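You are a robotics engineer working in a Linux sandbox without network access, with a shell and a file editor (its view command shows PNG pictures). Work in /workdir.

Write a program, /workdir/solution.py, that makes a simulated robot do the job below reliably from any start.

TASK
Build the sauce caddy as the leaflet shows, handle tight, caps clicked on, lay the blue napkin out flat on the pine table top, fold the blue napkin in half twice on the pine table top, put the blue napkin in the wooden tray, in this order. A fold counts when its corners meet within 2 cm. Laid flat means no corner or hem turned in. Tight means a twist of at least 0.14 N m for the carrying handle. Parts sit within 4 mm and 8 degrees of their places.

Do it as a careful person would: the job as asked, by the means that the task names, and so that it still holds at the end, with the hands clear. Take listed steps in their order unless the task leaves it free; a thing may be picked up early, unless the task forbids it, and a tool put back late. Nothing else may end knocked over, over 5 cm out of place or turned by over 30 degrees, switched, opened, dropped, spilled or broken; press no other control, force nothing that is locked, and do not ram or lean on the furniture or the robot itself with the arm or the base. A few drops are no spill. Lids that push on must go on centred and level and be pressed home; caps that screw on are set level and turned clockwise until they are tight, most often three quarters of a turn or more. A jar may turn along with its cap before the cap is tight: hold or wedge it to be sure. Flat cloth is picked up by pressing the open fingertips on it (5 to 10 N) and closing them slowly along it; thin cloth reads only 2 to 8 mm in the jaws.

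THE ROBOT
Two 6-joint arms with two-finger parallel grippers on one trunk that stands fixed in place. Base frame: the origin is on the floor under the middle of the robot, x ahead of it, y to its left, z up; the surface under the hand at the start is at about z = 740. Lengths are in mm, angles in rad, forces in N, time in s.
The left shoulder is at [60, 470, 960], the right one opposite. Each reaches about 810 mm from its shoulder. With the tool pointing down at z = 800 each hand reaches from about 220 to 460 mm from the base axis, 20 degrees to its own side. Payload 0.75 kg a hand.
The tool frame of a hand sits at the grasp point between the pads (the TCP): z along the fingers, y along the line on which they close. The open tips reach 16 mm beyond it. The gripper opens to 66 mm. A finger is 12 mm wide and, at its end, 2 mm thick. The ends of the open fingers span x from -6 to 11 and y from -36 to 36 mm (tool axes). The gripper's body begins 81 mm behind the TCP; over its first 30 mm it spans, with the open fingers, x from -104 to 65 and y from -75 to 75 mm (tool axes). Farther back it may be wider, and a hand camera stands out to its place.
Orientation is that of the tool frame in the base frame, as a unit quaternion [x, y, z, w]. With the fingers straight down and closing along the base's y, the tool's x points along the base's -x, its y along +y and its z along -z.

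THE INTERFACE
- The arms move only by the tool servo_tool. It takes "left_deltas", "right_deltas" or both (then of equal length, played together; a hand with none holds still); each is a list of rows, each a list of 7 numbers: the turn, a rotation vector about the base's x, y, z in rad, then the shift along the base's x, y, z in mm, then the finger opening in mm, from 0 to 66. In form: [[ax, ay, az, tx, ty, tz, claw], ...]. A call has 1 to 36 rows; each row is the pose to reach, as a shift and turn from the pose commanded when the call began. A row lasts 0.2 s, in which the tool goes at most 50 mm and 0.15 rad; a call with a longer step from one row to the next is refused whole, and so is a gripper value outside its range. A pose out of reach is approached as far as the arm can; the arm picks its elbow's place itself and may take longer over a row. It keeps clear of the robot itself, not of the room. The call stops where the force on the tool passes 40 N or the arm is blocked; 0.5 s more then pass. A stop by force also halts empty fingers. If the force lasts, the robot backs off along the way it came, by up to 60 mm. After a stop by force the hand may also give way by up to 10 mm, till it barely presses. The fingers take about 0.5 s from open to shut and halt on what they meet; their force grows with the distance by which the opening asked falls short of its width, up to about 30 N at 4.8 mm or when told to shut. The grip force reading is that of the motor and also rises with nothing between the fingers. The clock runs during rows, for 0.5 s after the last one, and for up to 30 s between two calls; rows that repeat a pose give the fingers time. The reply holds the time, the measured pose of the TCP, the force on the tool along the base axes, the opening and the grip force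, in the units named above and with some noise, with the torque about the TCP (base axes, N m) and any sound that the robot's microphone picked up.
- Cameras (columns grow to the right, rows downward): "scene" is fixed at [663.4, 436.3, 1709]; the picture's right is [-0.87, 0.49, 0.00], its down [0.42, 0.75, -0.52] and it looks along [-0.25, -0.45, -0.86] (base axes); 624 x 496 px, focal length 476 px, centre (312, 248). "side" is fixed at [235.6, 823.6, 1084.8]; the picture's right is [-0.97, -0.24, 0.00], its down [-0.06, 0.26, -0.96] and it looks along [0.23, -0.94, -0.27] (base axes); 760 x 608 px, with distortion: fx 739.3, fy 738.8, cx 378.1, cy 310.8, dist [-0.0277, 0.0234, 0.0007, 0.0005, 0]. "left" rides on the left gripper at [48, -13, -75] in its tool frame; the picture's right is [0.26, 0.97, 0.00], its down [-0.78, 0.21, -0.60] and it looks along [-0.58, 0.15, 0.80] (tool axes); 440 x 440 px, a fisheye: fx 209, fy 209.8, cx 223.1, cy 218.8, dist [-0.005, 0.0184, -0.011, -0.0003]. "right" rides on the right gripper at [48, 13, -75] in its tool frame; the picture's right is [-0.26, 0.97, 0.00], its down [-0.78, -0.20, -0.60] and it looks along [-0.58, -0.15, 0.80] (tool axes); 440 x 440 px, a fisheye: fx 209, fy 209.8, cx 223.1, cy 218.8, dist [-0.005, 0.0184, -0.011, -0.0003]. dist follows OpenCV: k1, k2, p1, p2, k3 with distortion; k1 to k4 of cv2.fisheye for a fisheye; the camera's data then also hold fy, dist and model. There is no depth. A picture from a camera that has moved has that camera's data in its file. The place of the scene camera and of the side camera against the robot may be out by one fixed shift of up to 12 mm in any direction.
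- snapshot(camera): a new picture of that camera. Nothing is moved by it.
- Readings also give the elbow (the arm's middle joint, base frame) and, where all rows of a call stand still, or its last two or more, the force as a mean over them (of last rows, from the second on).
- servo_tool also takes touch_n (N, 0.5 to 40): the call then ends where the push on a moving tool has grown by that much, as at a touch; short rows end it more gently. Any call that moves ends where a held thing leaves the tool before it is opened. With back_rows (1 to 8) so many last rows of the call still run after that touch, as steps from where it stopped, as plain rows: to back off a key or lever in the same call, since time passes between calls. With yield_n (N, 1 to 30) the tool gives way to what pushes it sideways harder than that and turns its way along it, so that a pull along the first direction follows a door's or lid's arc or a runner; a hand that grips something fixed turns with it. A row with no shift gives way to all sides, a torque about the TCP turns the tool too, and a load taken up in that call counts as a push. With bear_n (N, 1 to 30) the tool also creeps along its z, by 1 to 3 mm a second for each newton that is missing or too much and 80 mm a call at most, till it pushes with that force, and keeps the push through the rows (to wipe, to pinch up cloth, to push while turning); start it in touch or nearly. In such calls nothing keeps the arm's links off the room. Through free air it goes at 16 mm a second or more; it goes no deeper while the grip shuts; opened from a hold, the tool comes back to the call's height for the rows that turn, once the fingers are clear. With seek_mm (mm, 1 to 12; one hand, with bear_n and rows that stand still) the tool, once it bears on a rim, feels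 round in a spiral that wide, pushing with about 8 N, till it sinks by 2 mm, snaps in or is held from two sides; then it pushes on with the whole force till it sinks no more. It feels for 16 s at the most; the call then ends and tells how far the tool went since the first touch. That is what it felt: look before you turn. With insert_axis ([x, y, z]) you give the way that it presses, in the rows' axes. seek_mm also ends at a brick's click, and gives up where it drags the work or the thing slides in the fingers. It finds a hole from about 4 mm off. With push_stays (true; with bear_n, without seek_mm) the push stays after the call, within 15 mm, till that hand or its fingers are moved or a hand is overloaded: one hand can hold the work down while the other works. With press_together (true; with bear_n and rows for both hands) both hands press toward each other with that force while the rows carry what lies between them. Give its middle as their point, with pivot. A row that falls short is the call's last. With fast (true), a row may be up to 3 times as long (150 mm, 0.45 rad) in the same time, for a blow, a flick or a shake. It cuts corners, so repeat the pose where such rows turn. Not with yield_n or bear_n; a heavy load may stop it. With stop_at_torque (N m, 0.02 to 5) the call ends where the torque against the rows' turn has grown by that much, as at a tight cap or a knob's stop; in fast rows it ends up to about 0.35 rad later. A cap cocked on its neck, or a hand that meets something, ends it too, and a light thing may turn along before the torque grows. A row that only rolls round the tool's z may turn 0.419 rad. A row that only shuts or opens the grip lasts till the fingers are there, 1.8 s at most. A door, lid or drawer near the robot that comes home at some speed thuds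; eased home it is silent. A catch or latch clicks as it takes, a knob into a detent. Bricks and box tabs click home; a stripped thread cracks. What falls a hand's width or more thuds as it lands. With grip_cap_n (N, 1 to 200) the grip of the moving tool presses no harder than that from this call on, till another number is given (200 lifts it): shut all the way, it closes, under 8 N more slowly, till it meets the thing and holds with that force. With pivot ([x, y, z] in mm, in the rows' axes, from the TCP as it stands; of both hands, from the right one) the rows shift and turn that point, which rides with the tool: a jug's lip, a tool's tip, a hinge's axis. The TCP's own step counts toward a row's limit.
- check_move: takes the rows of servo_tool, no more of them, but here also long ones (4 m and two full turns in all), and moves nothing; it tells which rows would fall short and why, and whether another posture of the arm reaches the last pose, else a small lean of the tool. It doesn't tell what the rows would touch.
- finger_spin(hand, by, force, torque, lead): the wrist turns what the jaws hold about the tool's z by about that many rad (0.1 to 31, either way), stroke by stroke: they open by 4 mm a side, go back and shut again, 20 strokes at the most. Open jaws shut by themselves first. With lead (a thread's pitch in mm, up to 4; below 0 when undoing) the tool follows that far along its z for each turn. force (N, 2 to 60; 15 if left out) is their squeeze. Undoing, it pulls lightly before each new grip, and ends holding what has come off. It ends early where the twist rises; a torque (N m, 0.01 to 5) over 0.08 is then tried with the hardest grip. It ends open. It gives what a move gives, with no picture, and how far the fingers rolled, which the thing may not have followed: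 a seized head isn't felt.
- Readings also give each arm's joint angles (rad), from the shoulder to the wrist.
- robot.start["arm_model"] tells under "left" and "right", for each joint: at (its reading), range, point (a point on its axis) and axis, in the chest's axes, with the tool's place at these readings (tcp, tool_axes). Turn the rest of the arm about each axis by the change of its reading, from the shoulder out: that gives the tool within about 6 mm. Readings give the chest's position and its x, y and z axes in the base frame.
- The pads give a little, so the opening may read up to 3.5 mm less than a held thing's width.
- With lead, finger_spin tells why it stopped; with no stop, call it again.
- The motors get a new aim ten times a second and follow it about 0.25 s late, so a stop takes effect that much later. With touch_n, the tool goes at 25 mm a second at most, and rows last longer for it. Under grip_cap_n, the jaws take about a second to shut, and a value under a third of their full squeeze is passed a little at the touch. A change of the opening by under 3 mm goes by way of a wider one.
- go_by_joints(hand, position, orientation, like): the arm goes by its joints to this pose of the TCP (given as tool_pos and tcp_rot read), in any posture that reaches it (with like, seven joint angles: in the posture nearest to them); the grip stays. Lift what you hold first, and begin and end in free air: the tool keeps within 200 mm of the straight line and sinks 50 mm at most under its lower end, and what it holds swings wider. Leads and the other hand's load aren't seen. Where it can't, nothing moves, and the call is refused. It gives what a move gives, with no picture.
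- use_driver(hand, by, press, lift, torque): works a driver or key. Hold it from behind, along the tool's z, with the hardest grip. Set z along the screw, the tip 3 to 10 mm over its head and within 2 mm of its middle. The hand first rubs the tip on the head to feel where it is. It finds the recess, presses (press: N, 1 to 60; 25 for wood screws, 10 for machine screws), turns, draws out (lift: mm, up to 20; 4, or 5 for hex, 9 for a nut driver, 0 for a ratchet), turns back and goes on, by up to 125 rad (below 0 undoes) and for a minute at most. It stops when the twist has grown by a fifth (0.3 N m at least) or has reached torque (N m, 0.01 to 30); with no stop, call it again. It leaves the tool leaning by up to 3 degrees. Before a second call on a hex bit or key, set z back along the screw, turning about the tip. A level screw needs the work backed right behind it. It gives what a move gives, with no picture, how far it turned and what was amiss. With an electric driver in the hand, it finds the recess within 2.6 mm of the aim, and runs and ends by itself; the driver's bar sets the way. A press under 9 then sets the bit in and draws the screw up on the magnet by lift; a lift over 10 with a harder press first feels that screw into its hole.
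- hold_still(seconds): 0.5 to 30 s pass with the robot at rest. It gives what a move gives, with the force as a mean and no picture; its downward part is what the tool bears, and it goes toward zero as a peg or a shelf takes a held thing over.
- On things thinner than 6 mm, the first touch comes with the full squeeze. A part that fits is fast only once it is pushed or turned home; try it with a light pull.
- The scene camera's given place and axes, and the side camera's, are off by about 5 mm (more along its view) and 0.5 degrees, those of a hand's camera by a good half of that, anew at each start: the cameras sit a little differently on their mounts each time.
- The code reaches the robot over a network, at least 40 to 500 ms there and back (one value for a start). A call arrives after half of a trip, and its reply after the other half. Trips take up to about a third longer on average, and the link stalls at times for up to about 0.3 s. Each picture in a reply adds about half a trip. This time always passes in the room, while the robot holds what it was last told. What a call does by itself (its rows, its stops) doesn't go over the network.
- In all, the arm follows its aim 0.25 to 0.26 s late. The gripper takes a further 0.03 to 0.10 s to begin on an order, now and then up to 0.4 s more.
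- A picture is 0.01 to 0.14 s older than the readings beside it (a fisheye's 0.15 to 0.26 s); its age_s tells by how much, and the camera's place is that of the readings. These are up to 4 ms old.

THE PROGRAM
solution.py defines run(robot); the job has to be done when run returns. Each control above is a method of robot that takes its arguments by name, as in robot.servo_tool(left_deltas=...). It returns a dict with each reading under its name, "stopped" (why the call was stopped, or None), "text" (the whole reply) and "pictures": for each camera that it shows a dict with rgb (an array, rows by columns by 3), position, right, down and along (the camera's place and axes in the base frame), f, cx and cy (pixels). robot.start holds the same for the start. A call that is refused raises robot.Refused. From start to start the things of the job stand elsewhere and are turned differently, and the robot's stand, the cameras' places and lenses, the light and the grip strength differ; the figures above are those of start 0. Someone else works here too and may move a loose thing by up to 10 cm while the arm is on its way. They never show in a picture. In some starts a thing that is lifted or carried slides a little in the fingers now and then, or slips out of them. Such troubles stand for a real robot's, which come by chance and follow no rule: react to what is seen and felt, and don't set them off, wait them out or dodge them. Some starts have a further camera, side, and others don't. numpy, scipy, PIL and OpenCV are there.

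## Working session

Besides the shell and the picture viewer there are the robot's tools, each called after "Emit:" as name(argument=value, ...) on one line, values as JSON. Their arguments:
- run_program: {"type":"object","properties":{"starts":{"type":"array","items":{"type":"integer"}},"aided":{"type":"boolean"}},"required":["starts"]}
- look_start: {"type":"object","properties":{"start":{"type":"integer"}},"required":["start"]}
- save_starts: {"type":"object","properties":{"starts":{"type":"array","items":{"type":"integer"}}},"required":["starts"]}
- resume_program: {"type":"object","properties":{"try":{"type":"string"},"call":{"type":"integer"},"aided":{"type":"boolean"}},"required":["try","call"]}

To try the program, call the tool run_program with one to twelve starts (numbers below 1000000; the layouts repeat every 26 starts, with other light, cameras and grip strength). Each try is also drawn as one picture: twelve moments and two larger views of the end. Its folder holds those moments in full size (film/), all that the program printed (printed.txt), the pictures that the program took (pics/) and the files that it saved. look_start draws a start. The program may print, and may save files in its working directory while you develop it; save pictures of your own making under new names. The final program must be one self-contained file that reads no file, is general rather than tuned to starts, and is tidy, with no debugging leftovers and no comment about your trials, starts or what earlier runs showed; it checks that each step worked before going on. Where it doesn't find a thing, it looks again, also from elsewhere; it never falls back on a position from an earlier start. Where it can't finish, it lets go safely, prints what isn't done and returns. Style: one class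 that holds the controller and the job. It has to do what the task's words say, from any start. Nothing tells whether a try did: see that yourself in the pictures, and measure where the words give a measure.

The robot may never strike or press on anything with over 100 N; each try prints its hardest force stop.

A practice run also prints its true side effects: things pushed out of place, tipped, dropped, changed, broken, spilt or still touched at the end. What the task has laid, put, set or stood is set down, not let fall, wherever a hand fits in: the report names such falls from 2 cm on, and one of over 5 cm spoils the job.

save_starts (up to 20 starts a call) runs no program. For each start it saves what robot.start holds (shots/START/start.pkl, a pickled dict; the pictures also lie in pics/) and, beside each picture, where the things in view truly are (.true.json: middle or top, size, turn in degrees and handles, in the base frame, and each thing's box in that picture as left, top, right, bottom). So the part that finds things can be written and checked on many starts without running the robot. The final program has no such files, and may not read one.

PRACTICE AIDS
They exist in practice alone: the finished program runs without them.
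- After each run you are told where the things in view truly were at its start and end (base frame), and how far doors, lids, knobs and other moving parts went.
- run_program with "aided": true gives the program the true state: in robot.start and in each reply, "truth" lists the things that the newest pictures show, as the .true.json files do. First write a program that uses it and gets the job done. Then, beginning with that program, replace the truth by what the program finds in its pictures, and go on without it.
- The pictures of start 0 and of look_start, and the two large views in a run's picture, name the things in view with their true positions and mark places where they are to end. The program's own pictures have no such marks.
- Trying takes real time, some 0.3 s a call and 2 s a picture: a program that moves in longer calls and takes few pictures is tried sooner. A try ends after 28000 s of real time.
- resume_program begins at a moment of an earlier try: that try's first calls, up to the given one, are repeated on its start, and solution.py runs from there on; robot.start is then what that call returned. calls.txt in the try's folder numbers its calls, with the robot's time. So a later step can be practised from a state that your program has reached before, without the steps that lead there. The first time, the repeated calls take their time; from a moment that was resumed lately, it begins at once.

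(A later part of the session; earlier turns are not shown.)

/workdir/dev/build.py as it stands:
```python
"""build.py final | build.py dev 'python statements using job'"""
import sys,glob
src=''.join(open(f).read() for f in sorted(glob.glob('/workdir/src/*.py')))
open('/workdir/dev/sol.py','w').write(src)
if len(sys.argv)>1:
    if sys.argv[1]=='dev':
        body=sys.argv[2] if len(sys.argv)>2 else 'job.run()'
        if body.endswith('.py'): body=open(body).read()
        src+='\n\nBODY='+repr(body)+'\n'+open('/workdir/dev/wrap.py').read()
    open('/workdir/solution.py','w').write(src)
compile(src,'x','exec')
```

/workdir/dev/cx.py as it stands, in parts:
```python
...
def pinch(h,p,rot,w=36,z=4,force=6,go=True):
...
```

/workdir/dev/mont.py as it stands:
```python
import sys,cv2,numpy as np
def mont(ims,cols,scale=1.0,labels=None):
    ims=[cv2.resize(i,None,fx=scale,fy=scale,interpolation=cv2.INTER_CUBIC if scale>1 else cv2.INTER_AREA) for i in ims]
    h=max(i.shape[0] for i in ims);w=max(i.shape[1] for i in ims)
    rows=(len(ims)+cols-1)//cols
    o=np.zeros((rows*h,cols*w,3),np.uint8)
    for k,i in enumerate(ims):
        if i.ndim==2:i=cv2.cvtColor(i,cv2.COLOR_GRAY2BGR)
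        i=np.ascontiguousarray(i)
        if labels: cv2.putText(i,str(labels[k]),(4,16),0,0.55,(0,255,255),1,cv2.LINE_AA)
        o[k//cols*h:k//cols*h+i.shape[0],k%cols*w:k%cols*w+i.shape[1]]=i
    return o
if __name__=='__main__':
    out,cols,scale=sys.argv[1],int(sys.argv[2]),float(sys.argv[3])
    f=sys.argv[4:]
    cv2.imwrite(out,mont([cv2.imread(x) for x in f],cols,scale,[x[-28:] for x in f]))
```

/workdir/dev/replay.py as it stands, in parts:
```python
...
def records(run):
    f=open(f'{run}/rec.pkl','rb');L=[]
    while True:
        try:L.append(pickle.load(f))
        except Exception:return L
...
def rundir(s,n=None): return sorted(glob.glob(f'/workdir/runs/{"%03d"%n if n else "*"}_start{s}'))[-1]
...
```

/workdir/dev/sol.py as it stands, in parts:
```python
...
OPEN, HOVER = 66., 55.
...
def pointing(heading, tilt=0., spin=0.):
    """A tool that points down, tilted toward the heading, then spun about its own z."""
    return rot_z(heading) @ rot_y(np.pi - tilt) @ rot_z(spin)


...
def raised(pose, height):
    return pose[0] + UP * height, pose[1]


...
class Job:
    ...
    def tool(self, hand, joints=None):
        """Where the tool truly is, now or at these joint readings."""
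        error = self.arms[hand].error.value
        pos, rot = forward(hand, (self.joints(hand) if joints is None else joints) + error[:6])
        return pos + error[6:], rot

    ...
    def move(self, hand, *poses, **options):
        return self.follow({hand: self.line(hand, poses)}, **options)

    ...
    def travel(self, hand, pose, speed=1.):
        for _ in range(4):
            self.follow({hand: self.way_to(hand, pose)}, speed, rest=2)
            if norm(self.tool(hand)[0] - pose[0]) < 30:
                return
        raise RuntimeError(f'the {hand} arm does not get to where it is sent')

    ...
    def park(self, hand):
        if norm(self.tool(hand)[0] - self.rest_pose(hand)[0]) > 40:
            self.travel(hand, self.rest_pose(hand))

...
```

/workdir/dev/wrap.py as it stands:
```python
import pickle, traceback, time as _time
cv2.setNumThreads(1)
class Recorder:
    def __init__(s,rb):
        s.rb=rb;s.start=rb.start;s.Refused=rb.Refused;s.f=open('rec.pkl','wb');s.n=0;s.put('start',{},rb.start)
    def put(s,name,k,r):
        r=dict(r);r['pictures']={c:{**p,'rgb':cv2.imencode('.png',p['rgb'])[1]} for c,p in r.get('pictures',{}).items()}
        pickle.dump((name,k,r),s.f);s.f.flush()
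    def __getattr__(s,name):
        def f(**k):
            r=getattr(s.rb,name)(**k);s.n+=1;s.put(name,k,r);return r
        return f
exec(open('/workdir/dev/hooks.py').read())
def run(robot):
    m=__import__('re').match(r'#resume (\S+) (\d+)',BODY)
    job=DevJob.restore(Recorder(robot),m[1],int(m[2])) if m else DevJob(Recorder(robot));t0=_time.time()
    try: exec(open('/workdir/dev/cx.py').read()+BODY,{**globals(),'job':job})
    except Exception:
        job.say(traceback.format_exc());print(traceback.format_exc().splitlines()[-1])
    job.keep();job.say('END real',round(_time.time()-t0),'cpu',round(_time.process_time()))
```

```bash
cd /workdir; dev/lg 19 23; ls runs/019_start23/pics/*.png
```

```text
283 t626 measure caddy [380.2 206.6 740.] d [-0. -0. -0.] share 0.70 [T [379, 208] z[740, 780] tilt 0 yaw 81]
287 t632 settle 4 [-0.2 -1.1 0.8] [-0.2 0.1 -0.2]
288 t634 [-3.6, 2.3, 0.3]
290 t636 [1.3, -1, -14.5] [T [374, 212] z[748, 792] tilt 1 yaw 81] [373.79 212.2 749.93]
292 t643 [-3.7, -1.5, -12.3] [T [395, 580] z[757, 808] tilt 4 yaw 80] [395.33 578.48 761.88]
293 t644 settle 1 [0.6 1.6 1.3] [-0.4 -0.3 0.4]
293 t644 > lower (left,[400, 600, 740])
294 t646 = lower 0.67
297 t650 measure caddy [399.5 600.2 740.7] d [0.2 0.1 0.] share 0.73 [T [398, 600] z[740, 780] tilt 0 yaw 81]
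299 t654 NAP heap [[428, 31, 743], [430, -77, 743], [414, -26, 785], [458, 117, 741]] 0.2 815.0
303 t664 END real 37 cpu 2
runs/019_start23/pics/322_left.png
runs/019_start23/pics/324_left.png
runs/019_start23/pics/332_scene.png
runs/019_start23/pics/334_scene.png
runs/019_start23/pics/339_left.png
runs/019_start23/pics/341_scene.png
runs/019_start23/pics/343_left.png
runs/019_start23/pics/345_right.png
```

```bash
cd /workdir && cat > dev/pm <<'E'
#!/bin/bash
# pm run start cols scale 'sed-range' [grep] : montage of the run's pictures in order
d=/workdir/runs/$(printf %03d $1)_start$2/pics
python3 /workdir/dev/mont.py /workdir/v/a.png $3 $4 $(ls -v $d/*.png | grep -E "${6:-.}" | sed -n "$5")
E
chmod +x dev/pm; dev/pm 19 23 2 1.7 '7,8p'; tail -n1 runs/019_start23/calls.txt
```

```text
303 664.6 s snapshot
```

View /workdir/v/a.png

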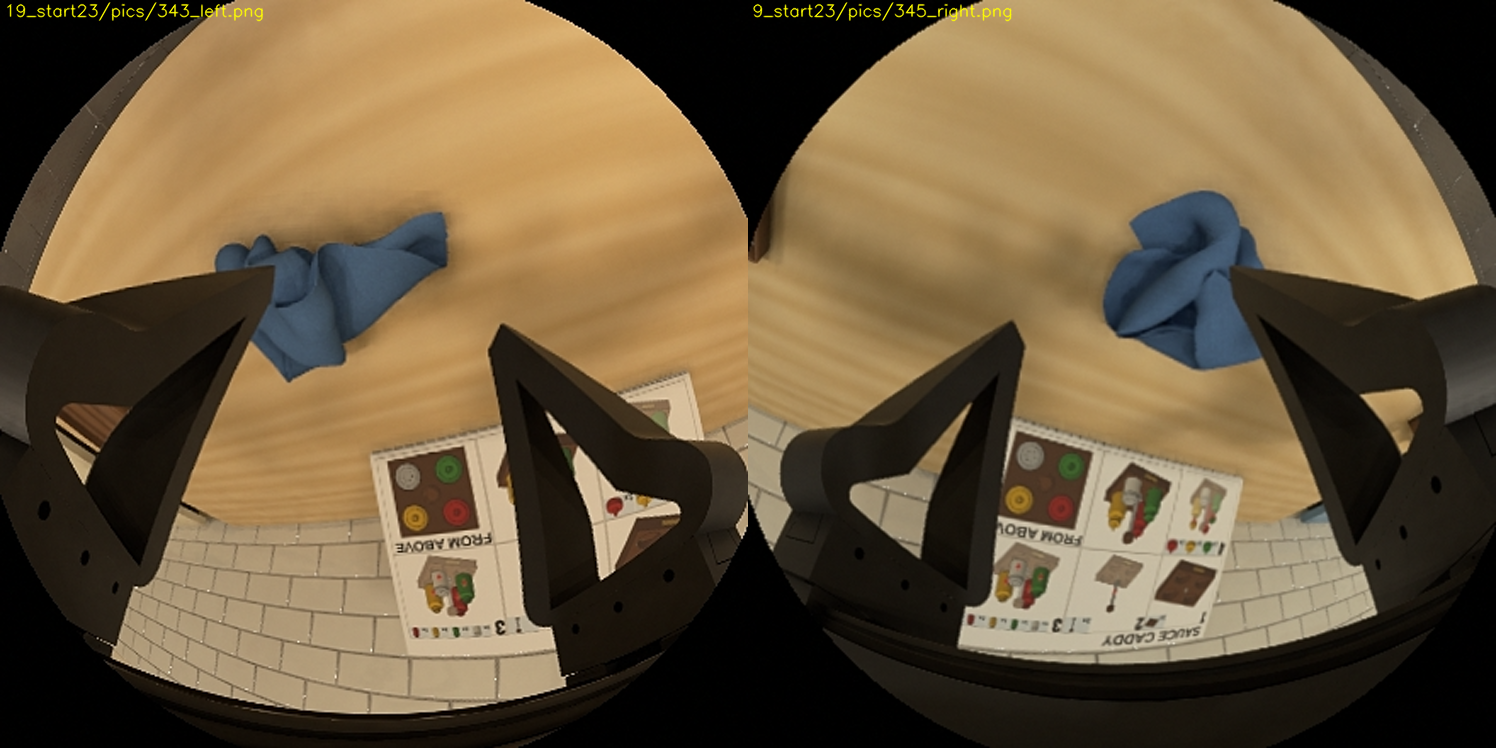

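```bash
cd /workdir/dev && python3 - <<'E'
from replay import *
L=records(rundir(23,19))
print([(i+281,r['left_ft_force'][2]) for i,(n,k,r) in enumerate(L) if 'left_ft_force' in r])
E
cat > t.py <<'E'
#resume 019_start23 303
job.park('right')
C=nap('heap',('left',));h='left'
job.heap=np.zeros((0,3))
R=pointing(-.6,.2)
pinch(h,C[3]+(3,-14,0),R)
job.move(h,raised(job.tool(h),150),(np.array([430,40,1150]),pointing(-.9,.7)),speed=.7,rest=6)
nap('hang',('scene','side','left'))
job.arms['right'].gap=OPEN
job.travel('right',(np.array([380,-150,930]),pointing(1.3,1.3)));nap('hang',('right',))
job.move(h,(np.array([430,-80,1080]),pointing(-.9,.7)),speed=.5,rest=3) if 0 else 0
job.park('right')
job.move(h,(np.array([400,-100,1120]),pointing(-1,.8)),speed=.5,rest=6)
job.move(h,(np.array([400,-30,1010]),pointing(-1,.7)),(np.array([400,230,790]),pointing(-1.2,.5)),(np.array([400,290,770]),pointing(-1.2,.5)),speed=.5,rest=3)
C=nap('kite',('scene','side','left'))
job.travel('right',(np.array([400,-10,960]),pointing(1.2,.2)));nap('kite',('right',))
E
python3 build.py dev t.py
```

```text
[(281, -2.6), (282, 1.3), (284, 1.6), (285, -0.1), (286, -1.4), (287, -0.7), (288, 0.3), (289, -14.5), (291, -12.3), (293, -10.0), (294, -9.7), (295, -0.4), (296, -1.0), (298, 0.7), (300, -0.7), (302, 1.2)]
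```

Emit:
resume_program(try="019_start23", call=303, aided=true)

```text
start 23: the program ran to its end; ended at 728 s after 22 calls; force stops 0; side effects: sc napkin is still touched; picture: runs/020_start23/film.png
truly, at the start (base frame, mm): sauce caddy middle [380.0, 206.0, 760.0], turned 80.0 degrees; red squeeze bottle middle [603.0, 260.0, 787.0], turned 83.0 degrees; yellow squeeze bottle middle [603.0, 471.0, 787.0], turned 20.0 degrees; green squeeze bottle middle [639.0, 47.0, 787.0], turned 168.0 degrees; salt shaker middle [583.0, -181.0, 778.0], turned 166.0 degrees; carrying handle middle [558.0, -63.0, 811.0], turned -144.0 degrees; red nozzle cap middle [514.0, 250.0, 756.0], turned -19.0 degrees; yellow nozzle cap middle [522.0, 185.0, 756.0], turned -25.0 degrees; green nozzle cap middle [573.0, 374.0, 756.0], turned 77.0 degrees; blue napkin middle [449.0, 5.0, 765.0], its own corners [[428.0, 31.0, 743.0], [430.0, -77.0, 743.0], [414.0, -26.0, 785.0], [458.0, 117.0, 741.0]], 20% lying open; pine table top top [590.0, 0.0, 740.0], turned 90.0 degrees; tray top [450.0, -473.0, 745.0], turned 173.0 degrees
truly, at the end (base frame, mm): sauce caddy middle [398.0, 600.0, 760.0], turned 81.0 degrees; red squeeze bottle middle [357.0, 571.0, 795.0], turned 133.0 degrees; yellow squeeze bottle middle [367.0, 641.0, 795.0], turned -34.0 degrees; green squeeze bottle middle [427.0, 560.0, 795.0], turned -74.0 degrees; salt shaker middle [438.0, 631.0, 786.0], turned 70.0 degrees; carrying handle middle [398.0, 600.0, 839.0], turned -108.0 degrees; red nozzle cap middle [357.0, 571.0, 848.0], turned -24.0 degrees; yellow nozzle cap middle [367.0, 641.0, 848.0], turned -31.0 degrees; green nozzle cap middle [427.0, 560.0, 848.0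], turned -148.0 degrees; blue napkin middle [400.0, 145.0, 756.0], its own corners [[389.0, 123.0, 741.0], [423.0, -11.0, 742.0], [414.0, 135.0, 745.0], [379.0, 292.0, 741.0]], 33% lying open; pine table top top [590.0, 0.0, 740.0], turned 90.0 degrees; tray top [450.0, -473.0, 745.0], turned 173.0 degrees; leaflet middle [800.0, 112.0, 873.0], turned -93.0 degrees
```

```bash
cd /workdir; dev/lg 20 23; dev/pm 20 23 3 1.1 '2,20p'
```

```text
305 t670 NAP heap [[428, 31, 743], [430, -77, 743], [414, -26, 785], [458, 117, 741]] 0.2 815.0
308 t675 settle 2 [0.4 -1.8 0.5] [-0.4 0. -0.6]
310 t679 press (6, 6) {} moved [-0.1 0.1 -0.] F [1, -1.1, 7.7] gap 35.5 load-seat 
311 t688 pinch left [1.2 0.7 2.1] [-0.2 -0.7 1.8] 2.4
315 t693 NAP hang [[412, 80, 877], [494, -4, 814], [419, 77, 955], [391, 73, 1110]] 0.13 1149.0
317 t702 NAP hang [[410, 80, 879], [498, 3, 816], [417, 76, 957], [390, 72, 1111]] 0.13 1151.0
323 t721 NAP kite [[389, 123, 741], [423, -12, 742], [414, 134, 745], [380, 292, 741]] 0.33 781.0
325 t728 NAP kite [[389, 123, 741], [423, -11, 742], [414, 135, 745], [379, 292, 741]] 0.33 781.0
325 t728 END real 166 cpu 1
```

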